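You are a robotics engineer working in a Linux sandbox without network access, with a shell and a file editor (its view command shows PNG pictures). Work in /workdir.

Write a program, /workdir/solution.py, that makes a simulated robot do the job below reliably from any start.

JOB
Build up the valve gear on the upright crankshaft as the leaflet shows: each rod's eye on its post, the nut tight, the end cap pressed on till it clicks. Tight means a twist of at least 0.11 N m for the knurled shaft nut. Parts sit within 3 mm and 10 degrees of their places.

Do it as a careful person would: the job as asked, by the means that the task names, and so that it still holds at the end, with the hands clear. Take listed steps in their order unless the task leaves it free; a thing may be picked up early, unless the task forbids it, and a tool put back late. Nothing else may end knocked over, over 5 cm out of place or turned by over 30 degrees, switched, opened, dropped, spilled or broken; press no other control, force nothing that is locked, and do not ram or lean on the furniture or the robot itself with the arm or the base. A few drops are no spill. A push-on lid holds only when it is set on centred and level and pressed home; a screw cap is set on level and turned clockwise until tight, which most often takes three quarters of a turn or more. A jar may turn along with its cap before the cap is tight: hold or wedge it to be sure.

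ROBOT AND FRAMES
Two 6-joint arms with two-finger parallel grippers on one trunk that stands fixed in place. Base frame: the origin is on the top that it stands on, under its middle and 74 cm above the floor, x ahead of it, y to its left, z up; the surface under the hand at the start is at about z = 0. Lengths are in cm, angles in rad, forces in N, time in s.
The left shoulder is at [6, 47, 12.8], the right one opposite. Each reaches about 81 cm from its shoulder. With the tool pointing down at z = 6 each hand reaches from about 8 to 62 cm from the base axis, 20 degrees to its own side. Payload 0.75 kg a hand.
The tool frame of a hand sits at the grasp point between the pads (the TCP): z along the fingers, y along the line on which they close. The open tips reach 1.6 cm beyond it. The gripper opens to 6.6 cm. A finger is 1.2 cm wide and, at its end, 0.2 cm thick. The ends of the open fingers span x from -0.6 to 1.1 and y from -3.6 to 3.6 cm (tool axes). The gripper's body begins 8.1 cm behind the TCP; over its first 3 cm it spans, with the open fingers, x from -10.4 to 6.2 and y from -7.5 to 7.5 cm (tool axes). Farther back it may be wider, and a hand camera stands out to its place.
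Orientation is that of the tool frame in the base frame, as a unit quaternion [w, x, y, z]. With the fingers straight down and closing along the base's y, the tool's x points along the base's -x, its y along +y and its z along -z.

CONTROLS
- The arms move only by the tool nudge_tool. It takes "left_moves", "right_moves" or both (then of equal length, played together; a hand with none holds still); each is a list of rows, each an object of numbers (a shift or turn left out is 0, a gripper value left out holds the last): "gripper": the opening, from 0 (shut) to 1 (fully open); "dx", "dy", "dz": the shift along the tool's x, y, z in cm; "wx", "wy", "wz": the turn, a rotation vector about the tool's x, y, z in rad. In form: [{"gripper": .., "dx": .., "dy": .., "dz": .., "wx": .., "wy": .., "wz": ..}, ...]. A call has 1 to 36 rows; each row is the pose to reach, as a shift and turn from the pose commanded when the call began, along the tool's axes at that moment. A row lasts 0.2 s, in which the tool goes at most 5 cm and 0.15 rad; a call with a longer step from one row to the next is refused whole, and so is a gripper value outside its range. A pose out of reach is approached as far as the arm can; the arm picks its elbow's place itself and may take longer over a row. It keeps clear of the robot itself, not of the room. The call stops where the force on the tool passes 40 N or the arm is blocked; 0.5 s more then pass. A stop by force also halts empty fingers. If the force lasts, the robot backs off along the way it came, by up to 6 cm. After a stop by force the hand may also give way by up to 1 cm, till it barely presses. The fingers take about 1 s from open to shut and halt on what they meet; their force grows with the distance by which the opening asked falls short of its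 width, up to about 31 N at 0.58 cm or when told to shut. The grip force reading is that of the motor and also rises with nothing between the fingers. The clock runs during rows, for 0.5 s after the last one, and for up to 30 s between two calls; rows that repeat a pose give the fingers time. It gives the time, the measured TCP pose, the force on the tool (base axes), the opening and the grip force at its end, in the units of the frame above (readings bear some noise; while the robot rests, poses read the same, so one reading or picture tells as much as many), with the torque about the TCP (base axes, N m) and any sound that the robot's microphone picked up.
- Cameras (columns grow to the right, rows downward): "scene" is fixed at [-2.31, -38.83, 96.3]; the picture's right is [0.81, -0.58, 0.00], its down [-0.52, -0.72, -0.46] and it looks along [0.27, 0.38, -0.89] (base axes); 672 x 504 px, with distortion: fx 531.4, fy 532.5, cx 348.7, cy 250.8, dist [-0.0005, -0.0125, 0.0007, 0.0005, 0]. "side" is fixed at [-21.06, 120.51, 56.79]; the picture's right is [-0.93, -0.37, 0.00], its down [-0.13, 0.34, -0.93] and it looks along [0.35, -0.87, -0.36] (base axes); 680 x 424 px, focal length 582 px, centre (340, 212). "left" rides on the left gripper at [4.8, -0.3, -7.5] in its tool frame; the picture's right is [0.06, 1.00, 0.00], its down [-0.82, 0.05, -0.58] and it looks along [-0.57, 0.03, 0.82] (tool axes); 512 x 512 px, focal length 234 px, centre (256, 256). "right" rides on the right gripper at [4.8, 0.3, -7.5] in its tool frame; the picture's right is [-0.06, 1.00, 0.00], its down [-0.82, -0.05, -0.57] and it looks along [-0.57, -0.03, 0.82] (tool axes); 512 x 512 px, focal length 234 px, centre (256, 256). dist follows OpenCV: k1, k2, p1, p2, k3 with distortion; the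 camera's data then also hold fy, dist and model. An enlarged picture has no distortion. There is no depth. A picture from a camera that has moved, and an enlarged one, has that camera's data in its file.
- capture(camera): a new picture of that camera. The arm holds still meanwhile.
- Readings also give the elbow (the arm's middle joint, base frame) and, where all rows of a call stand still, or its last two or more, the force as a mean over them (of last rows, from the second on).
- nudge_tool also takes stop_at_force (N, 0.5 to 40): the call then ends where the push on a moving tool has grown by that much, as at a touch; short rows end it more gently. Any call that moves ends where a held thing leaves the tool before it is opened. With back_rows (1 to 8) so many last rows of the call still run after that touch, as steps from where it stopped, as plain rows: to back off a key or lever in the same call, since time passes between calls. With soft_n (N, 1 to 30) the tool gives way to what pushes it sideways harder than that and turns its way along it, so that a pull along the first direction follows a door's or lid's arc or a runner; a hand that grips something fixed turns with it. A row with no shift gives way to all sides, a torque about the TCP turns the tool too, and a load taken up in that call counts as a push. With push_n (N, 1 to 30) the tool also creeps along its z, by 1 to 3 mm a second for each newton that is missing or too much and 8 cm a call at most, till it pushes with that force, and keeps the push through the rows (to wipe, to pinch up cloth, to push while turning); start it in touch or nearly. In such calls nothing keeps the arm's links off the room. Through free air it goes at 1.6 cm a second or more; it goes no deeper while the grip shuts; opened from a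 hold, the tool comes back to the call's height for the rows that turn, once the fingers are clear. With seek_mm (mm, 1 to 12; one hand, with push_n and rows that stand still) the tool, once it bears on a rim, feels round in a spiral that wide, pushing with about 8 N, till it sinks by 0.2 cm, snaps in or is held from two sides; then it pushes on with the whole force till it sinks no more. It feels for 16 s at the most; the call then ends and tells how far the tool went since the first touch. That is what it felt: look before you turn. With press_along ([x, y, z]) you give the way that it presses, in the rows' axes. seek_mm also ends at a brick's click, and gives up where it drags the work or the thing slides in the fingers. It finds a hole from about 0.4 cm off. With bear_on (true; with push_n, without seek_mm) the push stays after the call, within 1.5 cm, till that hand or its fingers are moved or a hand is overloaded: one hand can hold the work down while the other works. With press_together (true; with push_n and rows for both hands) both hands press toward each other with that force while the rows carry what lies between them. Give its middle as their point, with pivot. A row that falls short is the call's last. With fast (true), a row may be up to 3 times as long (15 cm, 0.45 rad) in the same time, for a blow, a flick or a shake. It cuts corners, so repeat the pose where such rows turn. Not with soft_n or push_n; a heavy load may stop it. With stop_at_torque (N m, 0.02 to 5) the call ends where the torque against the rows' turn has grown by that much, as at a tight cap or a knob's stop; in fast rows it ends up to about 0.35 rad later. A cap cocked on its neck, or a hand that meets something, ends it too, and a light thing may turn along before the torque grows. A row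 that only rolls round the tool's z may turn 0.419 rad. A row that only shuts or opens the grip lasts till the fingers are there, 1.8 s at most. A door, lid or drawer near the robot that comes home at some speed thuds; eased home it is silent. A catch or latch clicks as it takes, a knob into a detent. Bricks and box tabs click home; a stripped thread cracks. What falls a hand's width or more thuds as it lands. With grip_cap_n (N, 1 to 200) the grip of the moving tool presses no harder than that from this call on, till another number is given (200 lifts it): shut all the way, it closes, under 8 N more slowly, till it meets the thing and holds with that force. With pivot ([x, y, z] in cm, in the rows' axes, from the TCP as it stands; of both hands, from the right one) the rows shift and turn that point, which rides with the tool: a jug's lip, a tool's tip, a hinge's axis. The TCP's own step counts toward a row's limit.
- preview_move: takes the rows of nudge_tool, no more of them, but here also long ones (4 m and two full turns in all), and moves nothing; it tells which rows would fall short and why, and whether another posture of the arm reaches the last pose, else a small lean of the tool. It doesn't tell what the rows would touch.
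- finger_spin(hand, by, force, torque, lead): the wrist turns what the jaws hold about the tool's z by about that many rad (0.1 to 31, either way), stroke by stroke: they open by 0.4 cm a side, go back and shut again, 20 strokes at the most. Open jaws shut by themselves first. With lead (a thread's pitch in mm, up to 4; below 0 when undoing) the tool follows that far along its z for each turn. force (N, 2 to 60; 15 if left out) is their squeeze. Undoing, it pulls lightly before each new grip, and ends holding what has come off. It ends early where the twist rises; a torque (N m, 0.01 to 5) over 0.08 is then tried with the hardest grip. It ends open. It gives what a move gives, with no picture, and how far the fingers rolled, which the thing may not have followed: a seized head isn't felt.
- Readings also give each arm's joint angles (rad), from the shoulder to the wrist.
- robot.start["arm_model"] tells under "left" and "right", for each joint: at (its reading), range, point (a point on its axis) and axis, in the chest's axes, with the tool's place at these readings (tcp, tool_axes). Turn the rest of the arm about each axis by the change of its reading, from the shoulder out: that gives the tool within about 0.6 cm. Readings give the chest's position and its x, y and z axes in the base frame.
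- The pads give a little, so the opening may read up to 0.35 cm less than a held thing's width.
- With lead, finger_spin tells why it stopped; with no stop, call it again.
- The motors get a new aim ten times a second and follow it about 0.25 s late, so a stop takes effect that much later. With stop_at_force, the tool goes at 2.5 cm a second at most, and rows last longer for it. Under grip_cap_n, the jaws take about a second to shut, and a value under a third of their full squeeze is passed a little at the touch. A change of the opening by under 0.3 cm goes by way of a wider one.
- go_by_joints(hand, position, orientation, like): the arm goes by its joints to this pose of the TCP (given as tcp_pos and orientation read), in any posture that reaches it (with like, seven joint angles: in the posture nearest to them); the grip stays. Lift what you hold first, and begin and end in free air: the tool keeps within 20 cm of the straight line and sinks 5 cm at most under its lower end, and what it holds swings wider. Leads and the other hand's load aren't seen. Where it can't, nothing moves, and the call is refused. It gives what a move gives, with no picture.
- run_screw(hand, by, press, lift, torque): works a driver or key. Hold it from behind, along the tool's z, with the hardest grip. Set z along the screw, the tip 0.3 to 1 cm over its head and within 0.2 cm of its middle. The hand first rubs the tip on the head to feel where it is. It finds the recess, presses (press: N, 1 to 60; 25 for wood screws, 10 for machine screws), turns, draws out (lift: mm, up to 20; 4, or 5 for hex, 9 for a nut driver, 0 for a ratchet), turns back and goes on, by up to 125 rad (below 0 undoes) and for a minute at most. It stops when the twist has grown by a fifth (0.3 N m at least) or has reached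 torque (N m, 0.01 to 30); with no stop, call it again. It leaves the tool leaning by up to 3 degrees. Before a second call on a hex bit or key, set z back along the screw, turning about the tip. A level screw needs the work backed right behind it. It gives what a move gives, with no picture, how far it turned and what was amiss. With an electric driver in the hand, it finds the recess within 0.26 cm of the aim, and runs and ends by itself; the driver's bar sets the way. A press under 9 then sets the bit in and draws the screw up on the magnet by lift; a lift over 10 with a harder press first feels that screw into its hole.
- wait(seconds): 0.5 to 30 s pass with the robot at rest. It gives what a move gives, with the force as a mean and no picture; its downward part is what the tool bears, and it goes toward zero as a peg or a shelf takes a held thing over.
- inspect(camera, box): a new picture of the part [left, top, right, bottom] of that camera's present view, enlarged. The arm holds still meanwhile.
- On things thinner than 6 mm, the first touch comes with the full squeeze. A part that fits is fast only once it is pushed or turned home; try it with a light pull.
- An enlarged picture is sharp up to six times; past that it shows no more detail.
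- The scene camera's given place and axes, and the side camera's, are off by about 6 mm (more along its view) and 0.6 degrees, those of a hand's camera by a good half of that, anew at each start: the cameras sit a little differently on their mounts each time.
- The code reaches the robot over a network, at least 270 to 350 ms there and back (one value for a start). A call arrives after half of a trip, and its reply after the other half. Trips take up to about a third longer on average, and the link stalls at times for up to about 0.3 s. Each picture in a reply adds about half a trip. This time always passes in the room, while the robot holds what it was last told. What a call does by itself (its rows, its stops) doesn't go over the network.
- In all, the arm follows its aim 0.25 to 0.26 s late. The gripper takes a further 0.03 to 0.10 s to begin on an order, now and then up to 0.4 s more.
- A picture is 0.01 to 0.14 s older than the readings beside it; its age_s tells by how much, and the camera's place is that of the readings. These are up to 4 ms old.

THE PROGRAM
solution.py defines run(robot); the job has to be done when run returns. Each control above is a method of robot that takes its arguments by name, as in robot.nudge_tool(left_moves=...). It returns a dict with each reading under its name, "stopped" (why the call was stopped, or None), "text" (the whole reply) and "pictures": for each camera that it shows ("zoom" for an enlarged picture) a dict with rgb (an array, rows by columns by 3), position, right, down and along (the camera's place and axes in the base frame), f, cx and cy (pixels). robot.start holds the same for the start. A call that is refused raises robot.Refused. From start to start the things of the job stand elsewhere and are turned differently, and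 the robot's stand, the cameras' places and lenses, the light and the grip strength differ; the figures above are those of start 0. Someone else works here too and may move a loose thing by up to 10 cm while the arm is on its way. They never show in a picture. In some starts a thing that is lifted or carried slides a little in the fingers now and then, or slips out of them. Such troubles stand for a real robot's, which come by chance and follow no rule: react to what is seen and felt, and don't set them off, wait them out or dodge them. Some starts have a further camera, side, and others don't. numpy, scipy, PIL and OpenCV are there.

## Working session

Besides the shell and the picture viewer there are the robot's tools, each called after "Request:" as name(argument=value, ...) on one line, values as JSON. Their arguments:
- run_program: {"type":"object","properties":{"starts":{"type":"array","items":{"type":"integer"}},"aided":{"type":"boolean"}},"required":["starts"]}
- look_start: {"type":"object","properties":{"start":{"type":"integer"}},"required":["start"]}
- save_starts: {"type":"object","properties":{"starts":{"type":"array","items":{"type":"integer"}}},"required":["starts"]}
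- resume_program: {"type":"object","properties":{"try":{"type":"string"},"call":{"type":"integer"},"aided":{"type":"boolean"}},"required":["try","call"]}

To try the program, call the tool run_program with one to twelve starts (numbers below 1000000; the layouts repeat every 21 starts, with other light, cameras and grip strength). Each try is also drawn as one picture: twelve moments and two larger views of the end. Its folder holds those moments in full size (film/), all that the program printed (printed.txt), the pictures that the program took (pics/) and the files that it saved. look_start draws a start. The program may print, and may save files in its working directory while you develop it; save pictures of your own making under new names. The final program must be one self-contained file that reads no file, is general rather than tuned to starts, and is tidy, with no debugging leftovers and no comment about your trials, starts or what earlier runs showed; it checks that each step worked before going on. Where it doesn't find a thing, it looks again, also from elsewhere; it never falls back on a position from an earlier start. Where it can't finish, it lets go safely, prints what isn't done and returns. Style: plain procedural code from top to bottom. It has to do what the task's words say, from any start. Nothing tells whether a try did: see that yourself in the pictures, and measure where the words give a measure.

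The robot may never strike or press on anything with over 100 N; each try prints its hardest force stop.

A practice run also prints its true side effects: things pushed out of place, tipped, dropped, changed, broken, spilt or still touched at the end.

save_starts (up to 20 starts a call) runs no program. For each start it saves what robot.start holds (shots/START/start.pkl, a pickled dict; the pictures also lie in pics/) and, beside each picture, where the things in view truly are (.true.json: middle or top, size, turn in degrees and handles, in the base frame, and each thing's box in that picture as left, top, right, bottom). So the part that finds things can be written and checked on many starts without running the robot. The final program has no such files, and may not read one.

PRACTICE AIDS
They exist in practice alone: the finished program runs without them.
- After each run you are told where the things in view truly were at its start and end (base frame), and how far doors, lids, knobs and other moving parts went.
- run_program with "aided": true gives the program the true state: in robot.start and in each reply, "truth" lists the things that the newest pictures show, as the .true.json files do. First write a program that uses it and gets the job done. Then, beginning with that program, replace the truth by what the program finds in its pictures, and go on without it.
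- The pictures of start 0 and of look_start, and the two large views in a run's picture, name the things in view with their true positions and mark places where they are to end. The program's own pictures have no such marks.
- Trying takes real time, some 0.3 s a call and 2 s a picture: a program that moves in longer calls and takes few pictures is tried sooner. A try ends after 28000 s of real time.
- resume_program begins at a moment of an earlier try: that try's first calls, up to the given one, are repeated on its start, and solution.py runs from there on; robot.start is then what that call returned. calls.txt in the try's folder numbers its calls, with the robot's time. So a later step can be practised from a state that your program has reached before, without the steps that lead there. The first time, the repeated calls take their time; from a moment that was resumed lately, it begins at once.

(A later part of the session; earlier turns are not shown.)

```bash
cd /workdir; F='DROP|TROUBLE|GONE|UNREACH|MOVED|REFUSED|Not done|shaft |Traceback|set down|take |DONE'; for s in 216 214 215; do echo "=== $s"; grep -E "$F" runs/022_start$s/out.txt | grep -v "practice drop" | cut -c1-190 | tail -48; done
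```

```text
=== 216
[136] take bright sheave left direct False [7.206 5.396 1.153] tilt 3.11 lean 0.70 gap 1.00 [([6.9, 5.6, 0.6], -5.0, 180)]
[149] TROUBLE the fingers do not get down beside the bright sheave
[155] take bright sheave left direct False [7.13  5.408 1.186] tilt 3.10 lean 0.70 gap 1.00 [([6.9, 5.6, 0.6], -5.0, 180)]
[173] set down bright sheave 2.42 1.22 [18.531 10.015  5.215] [-0.16  -0.129 -0.503] False
[189] take bright sheave right direct False [21.723 10.806  1.372] tilt 3.13 lean 0.70 gap 0.96 [([21.9, 10.5, 0.6], -36.0, 180)]
[202] set down bright sheave 2.43 1.23 [13.277 -0.732  5.215] [ 0.019  0.014 -0.366] False
[215] take bright sheave left direct False [9.158 2.511 1.154] tilt 3.13 lean 0.70 gap 1.00 [([9.1, 2.8, 0.6], -89.0, 180)]
[226] set down bright sheave 2.45 1.25 [11.276  8.74   5.215] [ 0.113 -0.144 -0.445] False
[238] take bright sheave left direct False [7.213 7.115 1.131] tilt 3.12 lean 0.70 gap 1.00 [([7.1, 6.5, 0.6], 164.0, 180)]
[252] set down bright sheave 2.44 1.24 [11.271  8.744  5.215] [-0.013 -0.018 -0.552] False
[264] take bright sheave left direct False [7.612 6.137 1.131] tilt 3.13 lean 0.70 gap 1.00 [([7.5, 6.4, 0.6], -108.0, 180)]
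[276] set down bright sheave 2.44 1.24 [11.273  8.743  5.215] [ 0.015  0.104 -0.622] False
[290] take bright sheave right direct False [7.072 5.66  1.298] tilt 3.11 lean 0.70 gap 1.00 [([6.9, 5.8, 0.6], -8.0, 180)]
[304] set down bright sheave 2.42 1.22 [13.27  -0.739  5.215] [ 0.009  0.065 -0.488] False
[319] take bright sheave left direct False [9.432 1.26  1.174] tilt 3.13 lean 0.70 gap 1.00 [([9.3, 1.6, 0.6], 126.0, 180)]
[334] set down bright sheave 2.44 1.24 [11.272  8.744  5.215] [ 0.075 -0.009 -0.265] False
[342] take bright sheave left direct False [7.652 6.248 1.201] tilt 3.11 lean 0.70 gap 1.00 [([7.5, 6.5, 0.6], 20.0, 180)]
[354] set down bright sheave 2.42 1.22 [18.529 10.012  5.215] [-0.069 -0.006 -0.483] False
[356] TROUBLE the bright sheave cannot be brought within reach
[367] take bright sheave left direct False [22.423 10.851  1.156] tilt 3.12 lean 0.70 gap 0.83 [([22.4, 10.2, 0.6], -15.0, 180)]
[378] set down bright sheave 2.42 1.22 [11.272  8.738  5.215] [ 0.115  0.048 -0.533] False
[387] take bright sheave left direct False [7.955 6.334 1.222] tilt 3.11 lean 0.70 gap 1.00 [([7.6, 6.6, 0.6], 20.0, 180)]
[400] set down bright sheave 2.43 1.23 [11.281  8.725  5.215] [ 0.147 -0.08  -0.434] False
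[412] take bright sheave left direct False [7.704 6.687 1.1  ] tilt 3.13 lean 0.70 gap 1.00 [([7.2, 6.3, 0.6], 173.0, 180)]
[433] set down bright sheave 2.43 1.23 [18.528  9.996  5.215] [-0.048 -0.18  -0.215] False
[446] take bright sheave left direct False [22.318 10.147  1.154] tilt 3.13 lean 0.70 gap 0.54 [([22.4, 9.5, 0.6], 44.0, 180)]
[463] set down bright sheave 2.43 1.23 [11.273  8.738  5.215] [ 0.025  0.018 -0.434] False
[472] take bright sheave left direct False [7.361 6.458 1.253] tilt 3.11 lean 0.70 gap 1.00 [([7.0, 6.7, 0.6], 70.0, 180)]
[486] set down bright sheave 2.43 1.23 [18.529 10.013  5.215] [-0.068 -0.068 -0.543] False
[502] take bright sheave right direct False [22.409  9.569  1.385] tilt 3.13 lean 0.70 gap 0.60 [([22.3, 9.6, 0.6], 9.0, 180)]
[514] set down bright sheave 2.43 1.23 [13.276 -0.735  5.215] [-0.044  0.036 -0.287] False
[531] take bright sheave right direct False [10.101  1.586  1.349] tilt 3.11 lean 0.70 gap 1.00 [([9.7, 1.7, 0.6], -22.0, 180)]
[542] set down bright sheave 2.42 1.22 [13.266 -0.746  5.215] [ 0.085  0.075 -0.253] False
[555] take bright sheave left direct False [9.575 1.645 1.174] tilt 3.12 lean 0.70 gap 1.00 [([9.4, 2.0, 0.6], 91.0, 180)]
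[568] set down bright sheave 2.44 1.24 [18.527  7.989  5.215] [ 0.021 -0.041 -0.288] False
[570] TROUBLE the bright sheave cannot be brought within reach
[584] take bright sheave right direct False [22.817  7.812  1.642] tilt 3.08 lean 0.70 gap 0.73 [([22.7, 7.8, 0.8], 144.0, 172)]
[596] set down bright sheave 2.51 1.31 [13.284 -0.743  5.215] [ 0.002 -0.03  -0.375] False
[613] take bright sheave right direct False [9.671 1.432 1.311] tilt 3.11 lean 0.70 gap 1.00 [([9.5, 1.6, 0.6], 108.0, 180)]
[625] set down bright sheave 2.42 1.22 [13.267 -0.746  5.215] [-0.05  -0.016 -0.379] False
[638] take bright sheave left direct False [8.522 1.782 1.158] tilt 3.12 lean 0.70 gap 1.00 [([8.3, 2.0, 0.6], -127.0, 180)]
[651] TROUBLE the fingers do not get down beside the bright sheave
[659] TROUBLE the right arm was stopped: stopped in row 11 (right hand): the force on the tool passed its limit at 40 N (the readings are from after the stop); the commanded pose is now the 
[661] TROUBLE row 1 steps farther than a row can; nothing moved
[661] TROUBLE row 1 steps farther than a row can; nothing moved
[661] TROUBLE row 1 steps farther than a row can; nothing moved
[661] TROUBLE row 1 steps farther than a row can; nothing moved
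[661] Not done, because row 1 steps farther than a row can; nothing moved: bright sheave, bronze rod, black sheave, bronze rod, collar, brass sheave, green rod, collar, flywheel, coupling, n
=== 214
[109] take bright sheave left direct True [18.833 14.564 -0.091] tilt 0.00 lean 0.00 gap 1.00 [([18.9, 14.9, 0.6], -32.0, 0)]
[129] DONE 1 bright sheave
[133] take bronze rod left direct True [27.501 31.707  0.456] tilt 0.00 lean 0.00 gap 1.00 [([28.0, 28.7, 0.9], -90.0, 0), ([35.0, 28.7, 0.9], -90.0, 0)]
[151] DONE 2 bronze rod
[156] take black sheave left direct True [47.608 16.036 -0.075] tilt 0.00 lean 0.00 gap 0.54 [([48.4, 15.9, 0.6], 18.0, 0)]
[179] DONE 3 black sheave
[183] take bronze rod left direct True [34.466 31.772  0.427] tilt 0.00 lean 0.00 gap 1.00 [([29.0, 2.9, 9.9], 90.0, 0), ([35.0, 28.7, 0.9], -90.0, 0)]
[194] TROUBLE the bronze rod cannot be put on as it sits in the fingers
[202] set down bronze rod 0.02 0.00 [14.009  0.01   1.811] [ 0.149 -0.02  -0.242] True
[214] take bronze rod right direct True [11.454  1.234 -0.043] tilt 0.00 lean 0.00 gap 1.00 [([29.0, 2.9, 9.9], 90.0, 0), ([14.6, 0.0, 0.5], -31.0, 0)]
[224] DROP bronze rod [17.48   1.479 21.366] [([29.0, 2.9, 9.9], 90.0, 0), ([18.9, 0.7, 0.5], -49.0, 0)]
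[240] take bronze rod right direct True [16.375  2.871 -0.048] tilt 0.00 lean 0.00 gap 1.00 [([29.0, 2.9, 9.9], 90.0, 0), ([18.9, 0.7, 0.5], -49.0, 0)]
[259] DONE 4 bronze rod
[264] take collar right direct True [ 31.792 -19.861   0.207] tilt 0.00 lean 0.00 gap 1.00 [([31.7, -20.0, 1.0], -63.0, 0), ([31.9, -28.4, 1.0], 26.0, 0)]
[276] DROP collar [ 31.12  -14.532  16.094] [([31.6, -16.0, 1.5], -66.0, 17), ([31.9, -28.4, 1.0], 26.0, 0)]
[290] take collar right direct False [ 31.603 -15.786   0.81 ] tilt 0.29 lean 0.30 gap 1.00 [([31.6, -16.0, 1.5], -66.0, 17), ([31.9, -28.4, 1.0], 26.0, 0)]
[295] TROUBLE the fingers did not close on the collar
[306] take collar right direct False [ 31.257 -16.369   0.702] tilt 0.25 lean 0.00 gap 1.00 [([31.4, -16.5, 1.4], -64.0, 14), ([31.9, -28.4, 1.0], 26.0, 0)]
[317] set down collar 0.25 0.00 [13.987  4.028  1.776] [ 0.024  0.217 -0.059] True
[323] take collar right direct True [14.13   4.188 -0.177] tilt 0.00 lean 0.00 gap 1.00 [([14.6, 4.4, 0.6], 112.0, 0), ([31.9, -28.4, 1.0], 26.0, 0)]
[354] DONE 5 collar
[359] take brass sheave right direct True [ 19.622 -17.807  -0.04 ] tilt 0.00 lean 0.00 gap 1.00 [([20.1, -17.6, 0.6], -63.0, 0)]
[369] DROP brass sheave [22.972 -8.786 18.333] [([21.7, -7.1, 0.6], -64.0, 0)]
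[390] take brass sheave right direct True [21.038 -7.388 -0.087] tilt 0.00 lean 0.00 gap 0.97 [([21.7, -7.1, 0.6], -64.0, 0)]
[412] DONE 6 brass sheave
[416] take green rod left direct True [41.446 31.846  0.539] tilt 0.00 lean 0.00 gap 1.00 [([42.0, 29.4, 0.9], -90.0, 0)]
[435] DONE 7 green rod
[440] take collar right direct True [ 32.193 -28.275   0.254] tilt 0.00 lean 0.00 gap 1.00 [([29.0, -0.5, 12.2], 97.0, 0), ([31.9, -28.4, 1.0], 26.0, 0)]
[451] DROP collar [ 32.444 -14.116  16.357] [([29.0, -0.5, 12.2], 97.0, 0), ([29.6, -10.7, 1.6], 37.0, 34)]
[465] take collar right direct False [ 29.429 -10.346   0.975] tilt 0.59 lean 0.45 gap 1.00 [([29.0, -0.5, 12.2], 97.0, 0), ([29.6, -10.7, 1.6], 37.0, 34)]
[469] TROUBLE a fingertip lands on something beside the collar
[475] take collar right direct False [ 29.36  -10.471   0.974] tilt 0.59 lean 0.45 gap 1.00 [([29.0, -0.5, 12.2], 97.0, 0), ([29.6, -10.7, 1.6], 37.0, 34)]
[478] TROUBLE a fingertip lands on something beside the collar
[484] take collar right direct False [ 29.398 -10.328   1.022] tilt 0.59 lean 0.45 gap 1.00 [([29.0, -0.5, 12.2], 97.0, 0), ([29.6, -10.7, 1.6], 37.0, 34)]
[489] TROUBLE a fingertip lands on something beside the collar
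[495] take collar right direct False [ 29.507 -10.341   0.988] tilt 0.59 lean 0.45 gap 1.00 [([29.0, -0.5, 12.2], 97.0, 0), ([29.6, -10.7, 1.6], 37.0, 34)]
[498] TROUBLE a fingertip lands on something beside the collar
[504] take collar right direct False [ 29.402 -10.365   1.044] tilt 0.60 lean 0.45 gap 1.00 [([29.0, -0.5, 12.2], 97.0, 0), ([29.6, -10.7, 1.6], 37.0, 34)]
[507] TROUBLE a fingertip lands on something beside the collar
[513] take collar right direct False [ 29.405 -10.361   0.929] tilt 0.59 lean 0.45 gap 1.00 [([29.0, -0.5, 12.2], 97.0, 0), ([29.7, -10.7, 1.6], 37.0, 34)]
[516] TROUBLE a fingertip lands on something beside the collar
[522] take collar right direct False [ 29.501 -10.317   1.018] tilt 0.59 lean 0.45 gap 1.00 [([29.0, -0.5, 12.2], 97.0, 0), ([29.7, -10.7, 1.6], 37.0, 34)]
[525] TROUBLE the right arm was stopped: stopped in row 4 (right hand): the force on the tool passed its limit at 46 N (the readings are from after the stop); the commanded pose is now the m
[532] take collar right direct False [ 29.482 -10.404   0.931] tilt 0.58 lean 0.45 gap 1.00 [([29.0, -0.5, 12.2], 97.0, 0), ([29.7, -10.7, 1.6], 37.0, 34)]
[535] TROUBLE a fingertip lands on something beside the collar
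[542] take collar right direct False [ 29.456 -10.38    0.879] tilt 0.58 lean 0.60 gap 0.76 [([29.0, -0.5, 12.2], 97.0, 0), ([29.7, -10.7, 1.6], 37.0, 34)]
[546] TROUBLE a fingertip lands on something beside the collar
[546] Not done, because a fingertip lands on something beside the collar: collar, flywheel, coupling, nut, cap.
=== 215
[60] take bush left direct True [42.363 19.795  0.115] tilt 0.00 lean 0.00 gap 0.58 
[82] DONE 0 bush
[86] take bright sheave left direct True [56.048 20.832  0.092] tilt 0.00 lean 0.00 gap 0.81 
[110] DONE 1 bright sheave
[113] take bronze rod left direct True [34.417 41.819  0.528] tilt 0.00 lean 0.00 gap 1.00 
[125] DROP bronze rod [32.707 26.548 10.498] [([27.8, 34.9, 0.9], 80.0, 0), ([28.4, 24.6, 1.5], -56.0, 171)]
[137] take bronze rod left direct False [26.339 27.129  0.656] tilt 0.00 lean 0.00 gap 1.00 [([27.8, 34.9, 0.9], 80.0, 0), ([28.4, 24.6, 1.5], -56.0, 171)]
[140] TROUBLE a fingertip lands on something beside the bronze rod
[145] take bronze rod left direct True [26.904 31.836  0.479] tilt 0.00 lean 0.00 gap 1.00 [([27.9, 34.8, 0.9], 80.0, 0), ([28.5, 24.6, 1.5], -56.0, 171)]
[163] DONE 2 bronze rod
[168] take black sheave left direct True [17.951 24.356  0.008] tilt 0.00 lean 0.00 gap 1.00 [([18.0, 24.6, 0.6], 141.0, 0)]
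[178] DROP black sheave [19.445 17.951 19.121] [([19.1, 20.5, 0.6], -45.0, 180)]
[190] take black sheave left direct False [18.395 20.134  1.224] tilt 3.13 lean 0.70 gap 1.00 [([19.1, 20.5, 0.6], -45.0, 180)]
[203] set down black sheave 2.43 1.23 [11.473 -4.006  5.215] [ 0.046 -0.11  -0.476] False
[213] take black sheave right direct False [ 5.951 -3.183  1.243] tilt 3.10 lean 0.70 gap 1.00 [([6.0, -3.4, 0.6], -125.0, 180)]
[224] set down black sheave 2.40 1.20 [15.269 -0.734  5.215] [ 0.067  0.163 -0.305] False
[238] take black sheave left direct False [11.42   1.768  1.048] tilt 3.11 lean 0.70 gap 1.00 [([11.4, 1.5, 0.6], 72.0, 180)]
[252] set down black sheave 2.41 1.21 [11.469 -3.999  5.215] [ 0.058  0.059 -0.655] False
[265] take black sheave left direct True [11.543 -3.784 -0.182] tilt 0.00 lean 0.00 gap 1.00 [([11.9, -3.8, 0.6], -26.0, 0)]
[287] DONE 3 black sheave
[291] take bronze rod left direct False [26.385 27.101  0.685] tilt 0.00 lean 0.00 gap 1.00 [([29.0, 12.9, 9.9], 90.0, 0), ([28.5, 24.6, 1.5], -56.0, 171)]
[294] TROUBLE a fingertip lands on something beside the bronze rod
[299] take bronze rod left direct False [26.299 27.139  0.585] tilt 0.00 lean 0.00 gap 1.00 [([29.0, 12.9, 9.9], 90.0, 0), ([28.5, 24.6, 1.5], -56.0, 171)]
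[302] TROUBLE a fingertip lands on something beside the bronze rod
[307] take bronze rod left direct False [26.379 27.068  0.569] tilt 0.00 lean 0.00 gap 1.00 [([29.0, 12.9, 9.9], 90.0, 0), ([28.5, 24.6, 1.5], -56.0, 171)]
[310] TROUBLE a fingertip lands on something beside the bronze rod
[315] take bronze rod left direct False [26.442 27.036  0.571] tilt 0.00 lean 0.00 gap 1.00 [([29.0, 12.9, 9.9], 90.0, 0), ([28.5, 24.5, 1.5], -56.0, 171)]
[318] TROUBLE a fingertip lands on something beside the bronze rod
[323] take bronze rod left direct False [26.436 27.029  0.612] tilt 0.00 lean 0.00 gap 1.00 [([29.0, 12.9, 9.9], 90.0, 0), ([28.5, 24.5, 1.5], -56.0, 171)]
[326] TROUBLE a fingertip lands on something beside the bronze rod
[331] take bronze rod left direct False [26.388 26.969  0.593] tilt 0.00 lean 0.00 gap 1.00 [([29.0, 12.9, 9.9], 90.0, 0), ([28.5, 24.5, 1.5], -56.0, 171)]
[334] TROUBLE a fingertip lands on something beside the bronze rod
[339] take bronze rod left direct False [26.462 26.984  0.595] tilt 0.00 lean 0.00 gap 1.00 [([29.0, 12.9, 9.9], 90.0, 0), ([28.6, 24.5, 1.5], -56.0, 171)]
[342] TROUBLE a fingertip lands on something beside the bronze rod
[347] take bronze rod left direct False [26.454 26.959  0.617] tilt 0.00 lean 0.00 gap 1.00 [([29.0, 12.9, 9.9], 90.0, 0), ([28.6, 24.5, 1.5], -56.0, 171)]
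[350] TROUBLE a fingertip lands on something beside the bronze rod
[355] take bronze rod left direct False [26.495 26.946  0.586] tilt 0.00 lean 0.00 gap 1.00 [([29.0, 12.9, 9.9], 90.0, 0), ([28.6, 24.5, 1.5], -56.0, 171)]
[358] TROUBLE a fingertip lands on something beside the bronze rod
[363] take bronze rod left direct False [26.485 26.913  0.595] tilt 0.00 lean 0.00 gap 1.00 [([29.0, 12.9, 9.9], 90.0, 0), ([28.6, 24.4, 1.5], -56.0, 171)]
[366] TROUBLE a fingertip lands on something beside the bronze rod
[366] Not done, because a fingertip lands on something beside the bronze rod: bronze rod, collar, brass sheave, green rod, collar, flywheel, coupling, nut, cap.
```

```bash
cd /workdir; ls; ls runs | tail -20; wc -l dev/src/*.py; cat dev/build.py; cat dev/experiments.py
```

```text
dev
pics
runs
shots
solution.py
start0
020_start16
020_start17
020_start19
020_start20
020_start6
020_start9
021_start210
021_start22
022_start211
022_start212
022_start213
022_start214
022_start215
022_start216
022_start217
022_start301
022_start302
022_start303
022_start304
022_start43
    83 dev/src/a_geometry.py
   228 dev/src/b_arm.py
   220 dev/src/c_edges.py
   182 dev/src/d_models.py
   132 dev/src/e_travel.py
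   202 dev/src/f_calibrate.py
   321 dev/src/g_survey.py
   329 dev/src/h_handle.py
   216 dev/src/j_assemble.py
   158 dev/src/k_main.py
  2071 total
"""Joins the source pieces into dev/core.py and dev/clean.py; 'clean' or 'dev' as argument also writes solution.py."""
import glob,os,re,sys
d=os.path.dirname(os.path.abspath(__file__))
src=''.join(open(f).read() for f in sorted(glob.glob(d+'/src/*.py'))).rstrip()+'\n'
open(d+'/core.py','w').write(src)
lines=[l for l in src.split('\n') if not re.match(r"\s*(print\('|note\(|note_survey\(|save\()",l)]
clean='\n'.join(lines).replace('.Refused as refusal:','.Refused:')
open(d+'/clean.py','w').write(clean)
if 'clean' in sys.argv: open(d+'/../solution.py','w').write(clean)
if 'dev' in sys.argv: open(d+'/../solution.py','w').write("""import sys; sys.path.insert(0,'/workdir/dev')
import core, harness, dev_tools
def run(robot): harness.wrap(dev_tools.dispatch,robot)
""")
"""Development only: practice set-ups in which the hand lets a part go, so that the recovery can be practised."""
import core, numpy as np, dev_tools
from core import *
def let_fall(hand,q):
    name=state[hand]['holds']
    try: follow(hand,[q],1.0,opening=min(PARTS[name]['width']+0.25,6.6))
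    except Trouble as e: print(e)
    grip(hand,min(PARTS[name]['width']+0.8,6.6),3); grip(hand,0,6)
    print('DROP',name,held_pose(hand)[:3,3],core.where(name))
    raise Trouble('practice drop')
def practice(on_way,at_stud,seed,skip=()):
    def run(robot):
        rng=np.random.default_rng(seed); done=set(skip); bring,edge=core.bring_over_stud,core.pass_edge
        def bring_(hand,index):
            if index not in done and rng.random()<on_way:
                done.add(index); a=tool_pose(hand); t=rng.uniform(0,0.9)
                for _ in range(60):
                    p=a[:3,3]+t*(state['stand'][:3,3]-a[:3,3])+rng.normal(0,2,3); p[2]=rng.uniform(10,23)
                    q=solve(hand,hand_down(hand,p,heading(a),rng.choice([-1,1])*rng.uniform(0.1,0.6)))
                    if q is not None and clearance(hand,q)>3: break
                    t*=0.95
                else: return bring(hand,index)
                state['carrier']=hand,state[hand]['held']; travel(hand,q)
                b=solve(hand,shifted(tool_pose(hand),np.r_[rng.normal(0,1.2,2),1]))
                let_fall(hand,q if b is None else b)
            return bring(hand,index)
        def edge_(hand,seat,z,through,tolerance):
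            index=state['built']
            if index not in done and rng.random()<at_stud:
                done.add(index); a=rng.uniform(0,6.3)
                off=np.r_[np.cos(a),np.sin(a),0]*(rng.uniform(0,0.5) if z>19 else 0.05)
                carry(hand,shifted(at_height(seat,z+rng.uniform(0.4,1.5)),off)@upright(0,0,0,rng.normal(0,0.15) if z>15 else 0))
                let_fall(hand,state[hand]['q'])
            return edge(hand,seat,z,through,tolerance)
        core.bring_over_stud,core.pass_edge=bring_,edge_
        core.run(robot)
    return run
PLAN={**{n:practice(0.6,0,n) for n in range(200,300)},**{n:practice(0,0.55,n) for n in range(300,400)}}
```

```bash
cd /workdir; cat dev/src/a_geometry.py dev/src/b_arm.py
```

```text
from itertools import islice

import numpy as np
import cv2
from numpy.linalg import inv, norm
from scipy import fft, ndimage
from scipy.spatial import cKDTree
from scipy.spatial.transform import Rotation

HANDS = ("left", "right")
UP, HEAD_DOWN = np.array([0.0, 0.0, 1.0]), np.diag([1.0, -1, -1])
state = {}


class Trouble(Exception):
    """A step that could not be done."""


class Missing(Trouble):
    """A part that a search of the whole table did not turn up."""


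# ---------------------------------------------------------------- geometry

def turn(vector):
    return cv2.Rodrigues(np.array(vector, float))[0]


def angles(R):
    return Rotation.from_matrix(R).as_rotvec()


def pose(place=(0, 0, 0), R=np.eye(3)):
    T = np.eye(4)
    T[:3, :3], T[:3, 3] = R, place
    return T


def about_z(a):
    c, s = np.cos(a), np.sin(a)
    return np.array([[c, -s, 0], [s, c, 0], [0, 0, 1]])


def about_y(a):
    c, s = np.cos(a), np.sin(a)
    return np.array([[c, 0, s], [0, 1, 0], [-s, 0, c]])


def upright(x, y, z, yaw=0.0):
    return pose((x, y, z), about_z(yaw))


def to_vector(T):
    return np.r_[T[:3, 3], angles(T[:3, :3])]


def to_pose(vector):
    return pose(vector[:3], turn(vector[3:]))


def apply(T, points):
    return np.asarray(points, float) @ T[:3, :3].T + T[:3, 3]


def shifted(T, shift):
    return pose(shift) @ T


def heading(T):
    return np.arctan2(T[1, 0], T[0, 0])


def tilt(T):
    return np.arccos(np.clip(T[2, 2], -1, 1))


def wrap(a):
    return (a + np.pi) % (2 * np.pi) - np.pi


def between(A, B, t):
    return pose(A[:3, 3] + t * (B[:3, 3] - A[:3, 3]), A[:3, :3] @ turn(t * angles(A[:3, :3].T @ B[:3, :3])))


# ---------------------------------------------------------------- the arms

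SIDE = {"left": 1, "right": -1}
SHOULDER = {hand: np.array([6.0, 47.0 * SIDE[hand], 12.8]) for hand in HANDS}
UPPER_ARM, ELBOW_SET, FOREARM, WRIST_TO_TCP = np.hypot(30, 6), np.arctan2(6, 30), 30.0, 19.97
JOINT_LOW = np.array([-2.9, -1.7, 0.45, -1.5, 0.2, -2.93])
JOINT_HIGH = np.array([2.9, 1.1, 2.98, 1.5, 2.08, 2.93])
FRICTION = np.array([1.7, 11, 7.7, 4, 4.7, 4]) / 1000
SAG = np.array([0, 14.4, 7.9, 0, 0, 0]) / 1000
MOUNT = {"left": to_pose([4.78, -0.294, -7.37, -0.4899, -0.4606, 1.4596]),
         "right": to_pose([4.80, 0.297, -7.37, -0.4682, -0.4977, 1.5748])}
TIP = 1.6
PINCH = np.array([0.3, 0, 1.55])
FULL_OPENING = 6.6


def links(hand, q):
    """Tool pose, elbow and wrist at the joint angles q."""
    s = SIDE[hand]
    R = about_z(-s * q[0]) @ about_y(q[1])
    elbow = SHOULDER[hand] + R @ [6, 0, 30]
    R = R @ about_y(q[2])
    wrist = elbow + R[:, 2] * FOREARM
    R = R @ about_z(-s * q[3]) @ about_y(q[4]) @ about_z(-s * q[5])
    return pose(wrist + R[:, 2] * WRIST_TO_TCP, R), elbow, wrist


def joints(hand, T):
    """Joint angles for a tool pose, with the elbow up; the arm is straight where it falls short."""
    s = SIDE[hand]
    w = T[:3, 3] - T[:3, 2] * WRIST_TO_TCP - SHOULDER[hand]
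    waist = np.arctan2(w[1], w[0])
    bend = np.arccos(np.clip((w @ w - UPPER_ARM ** 2 - FOREARM ** 2) / (2 * UPPER_ARM * FOREARM), -1, 1))
    lift = np.arctan2(norm(w[:2]), w[2]) - np.arctan2(FOREARM * np.sin(bend), UPPER_ARM + FOREARM * np.cos(bend))
    M = (about_z(waist) @ about_y(lift + bend)).T @ T[:3, :3]
    return np.array([-s * waist, lift - ELBOW_SET, bend + ELBOW_SET, -s * np.arctan2(M[1, 2], M[0, 2]),
                     np.arccos(np.clip(M[2, 2], -1, 1)), -s * np.arctan2(M[2, 1], -M[2, 0])])


def solve(hand, T):
    """The joint readings at which the tool truly has the pose T, or None if it is out of reach."""
    true = joints(hand, T)
    q = true - state[hand]["errors"][:6]
    if true[2] < ELBOW_SET + 0.1 or (q < JOINT_LOW).any() or (q > JOINT_HIGH).any():
        return None
    return q


def tool_pose(hand, q=None):
    return links(hand, (state[hand]["q"] if q is None else q) + state[hand]["errors"][:6])[0]


def camera_mount(hand):
    return to_pose(state[hand]["errors"][6:]) @ MOUNT[hand]


def camera_pose(hand, q=None):
    return tool_pose(hand, q) @ camera_mount(hand)


def outward(hand, point):
    way = np.r_[np.asarray(point, float)[:2] - SHOULDER[hand][:2], 0]
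    return way / norm(way)


def hand_down(hand, place, yaw, lean=0.0):
    """Fingers down, the camera's side toward yaw, the tips swung away from the shoulder by lean."""
    swing = turn(lean * np.cross(outward(hand, place), UP))
    return pose(place, swing @ about_z(yaw) @ HEAD_DOWN)


def take_readings(reply):
    state["reply"] = reply
    state["clicked"] |= any(sound in str(reply.get("heard")) for sound in ("snap", "click"))
    for hand in HANDS:
        w, x, y, z = reply[hand + "_orientation"]
        T = pose(reply[hand + "_tcp_pos"], Rotation.from_quat([x, y, z, w]).as_matrix())
        state[hand].update(read=T, q=joints(hand, T), width=reply[hand + "_grip_width"])


def begin(robot):
    state.clear()
    state.update(robot=robot, built=0, sightings=[], clutter=np.zeros((0, 2)), loose=[], hunches=[], doubted=[], shunned=[],
                 leads=[], mishap=False, carrier=None, turned=0.0, clicked=False, dice=np.random.default_rng(1))
    for hand in HANDS:
        state[hand] = {"errors": np.zeros(12), "sag": SAG.copy(), "holds": None, "held": np.eye(4), "opening": FULL_OPENING,
                       "shut": False, "adrift": False, "bias": np.zeros(3),
                       "lens": {key: robot.start["pictures"][hand][key] for key in ("f", "cx", "cy")}}
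    take_readings(robot.start)
    for hand in HANDS:
        state[hand].update(aim=state[hand]["q"], first=state[hand]["q"])


def relaxed(hand):
    """The aim at which no joint leans against its friction."""
    return state[hand]["q"] - state[hand]["sag"]


def check_stop(hand):
    state[hand]["adrift"] = bool(state["reply"]["stopped"])
    if state[hand]["adrift"]:
        state[hand]["aim"] = relaxed(hand)
        raise Trouble("the %s arm was stopped: %s" % (hand, state["reply"]["stopped"]))


def command(hand, aims, opening=None, **options):
    """Plays joint aims as rows."""
    arm = state[hand]
    arm["shut"] = arm["shut"] if opening is None else opening == 0
    while aims:
        batch, aims = aims[:36], aims[36:]
        origin = inv(links(hand, arm["aim"])[0])
        rows = [dict(zip(("dx", "dy", "dz", "wx", "wy", "wz"), to_vector(origin @ links(hand, q)[0]).tolist()))
                for q in batch]
        if opening is not None:
            rows[0]["gripper"] = float(np.clip(opening / FULL_OPENING, 0, 1))
        reply = state["robot"].nudge_tool(**{hand + "_moves": rows}, **options)
        take_readings(reply)
        arm["aim"] = batch[-1]
        check_stop(hand)


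def subdivide(hand, path, speed):
    """Cuts a joint path into steps that one row each can make."""
    out = []
    for a, b in zip(path, path[1:]):
        marks = [links(hand, a + (b - a) * t)[0] for t in np.linspace(0, 1, 9)]
        steps = np.array([to_vector(inv(A) @ B) for A, B in zip(marks, marks[1:])])
        count = int(np.ceil(8 * max(norm(steps[:, :3], axis=1).max() / speed, norm(steps[:, 3:], axis=1).max() / 0.14)))
        out += [a + (b - a) * (i + 1) / max(count, 1) for i in range(max(count, 1))]
    return out


def follow(hand, path, speed=4.5, opening=None, free=True, rest=1, **options):
    """Moves through joint readings; each joint is aimed past its goal by what friction and sag will hold back."""
    arm = state[hand]
    start, last, way, aims = arm["q"], arm["q"], np.zeros(6), [arm["aim"]]
    for q in path:
        moving = abs(q - last) > 0.001
        way, last = np.where(moving, np.sign(q - last), way), np.where(moving, q, last)
        if len(aims) == 1:
            aims.append(relaxed(hand) + way * FRICTION)
        aims.append(last - arm["sag"] + way * FRICTION)
    command(hand, subdivide(hand, aims, speed) + aims[-1:] * rest, opening, **options)
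    if free:
        arm["sag"] = np.clip(arm["sag"] + 0.3 * (abs(last - start) > 0.012) * (arm["q"] - last), SAG - 0.02, SAG + 0.02)


def swing(hand, q):
    """Goes joint by joint to the readings q."""
    arm = state[hand]
    aim = np.clip(q - arm["sag"] + np.sign(q - arm["q"]) * FRICTION, JOINT_LOW - 0.03, JOINT_HIGH + 0.03)
    T = links(hand, aim)[0]
    try:
        take_readings(state["robot"].go_by_joints(hand=hand, position=T[:3, 3].tolist(), like=np.insert(aim, 2, 0).tolist(),
                                                  orientation=np.roll(Rotation.from_matrix(T[:3, :3]).as_quat(), 1).tolist()))
    except state["robot"].Refused as refusal:
        print('REFUSED',refusal)
        follow(hand, [q])
    else:
        arm["aim"] = aim
        check_stop(hand)


def straight(hand, start, goal, step=2.0):
    """Joint readings along the straight way between two tool poses, or None if that way is out of reach."""
    change = to_vector(inv(start) @ goal)
    count = int(np.ceil(max(norm(change[:3]) / step, norm(change[3:]) / 0.13, 1)))
    path = [solve(hand, between(start, goal, (i + 1) / count)) for i in range(count)]
    if path[-1] is None or sum(q is None for q in path) > 2:
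        return None
    path = [q for q in path if q is not None]
    return None if any(abs(a[5] - b[5]) > 1 for a, b in zip([joints(hand, start)] + path, path)) else path


def slide(hand, goal, speed=2.0, **options):
    path = straight(hand, tool_pose(hand), goal, speed * 0.7)
    if path is None:
        raise Trouble("a place is out of reach")
    follow(hand, path, speed, **options)


def trimmed(hand, goal, held):
    """Joint readings that bring what rides on the tool to the place and heading of goal, by shoulder and wrist alone."""
    def miss(q):
        T = tool_pose(hand, q) @ held
        return np.r_[(T - goal)[:3, 3], wrap(heading(T) - heading(goal))]

    q, free = state[hand]["q"].copy(), [1, 3, 4, 5]
    for _ in range(3):
        J = np.array([(miss(q + 1e-5 * np.eye(6)[i]) - miss(q)) / 1e-5 for i in free]).T
        q[free] -= np.linalg.solve(J, miss(q))
    return q


def home_in(hand, goal, held, across, height, yaw, tries=6):
    """Corrects, joint by joint, what is off by more than these tolerances; a joint that sticks is aimed farther."""
    more, tolerance = np.zeros(6), np.array([1, height / 42, 1, across / 21, across / 21, yaw])
    for _ in range(tries):
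        now = state[hand]["q"]
        miss = trimmed(hand, goal, held) - now
        miss[abs(miss) < tolerance] = 0
        if not miss.any():
            break
        more = np.where(more * miss > 0, more, 0)
        follow(hand, [now + miss + more], 1.0, free=False)
        more += 0.004 * np.sign(miss) * (abs(state[hand]["q"] - now) < 0.5 * abs(miss))


def roll(hand, by, step=0.4, **options):
    """Turns the tool about its z, clockwise from above, as far as the wrist allows; returns how far."""
    arm, sign = state[hand], -SIDE[hand]
    before = arm["q"][5]
    by = sign * (np.clip(arm["aim"][5] + sign * by, JOINT_LOW[5] + 0.05, JOINT_HIGH[5] - 0.05) - arm["aim"][5])
    rows = [{"wz": float(a)} for a in np.linspace(0, by, int(abs(by) / step) + 2)[1:]]
    take_readings(state["robot"].nudge_tool(**{hand + "_moves": rows}, **options))
    arm["aim"] = arm["aim"] + sign * by * np.eye(6)[5]
    check_stop(hand)
    return sign * (arm["q"][5] - before)


def twist(hand):
    return -state[hand]["read"][:3, 2] @ state["reply"][hand + "_torque"]


def grip(hand, opening, rows=2, **options):
    command(hand, [relaxed(hand)] * rows, opening, **options)
```

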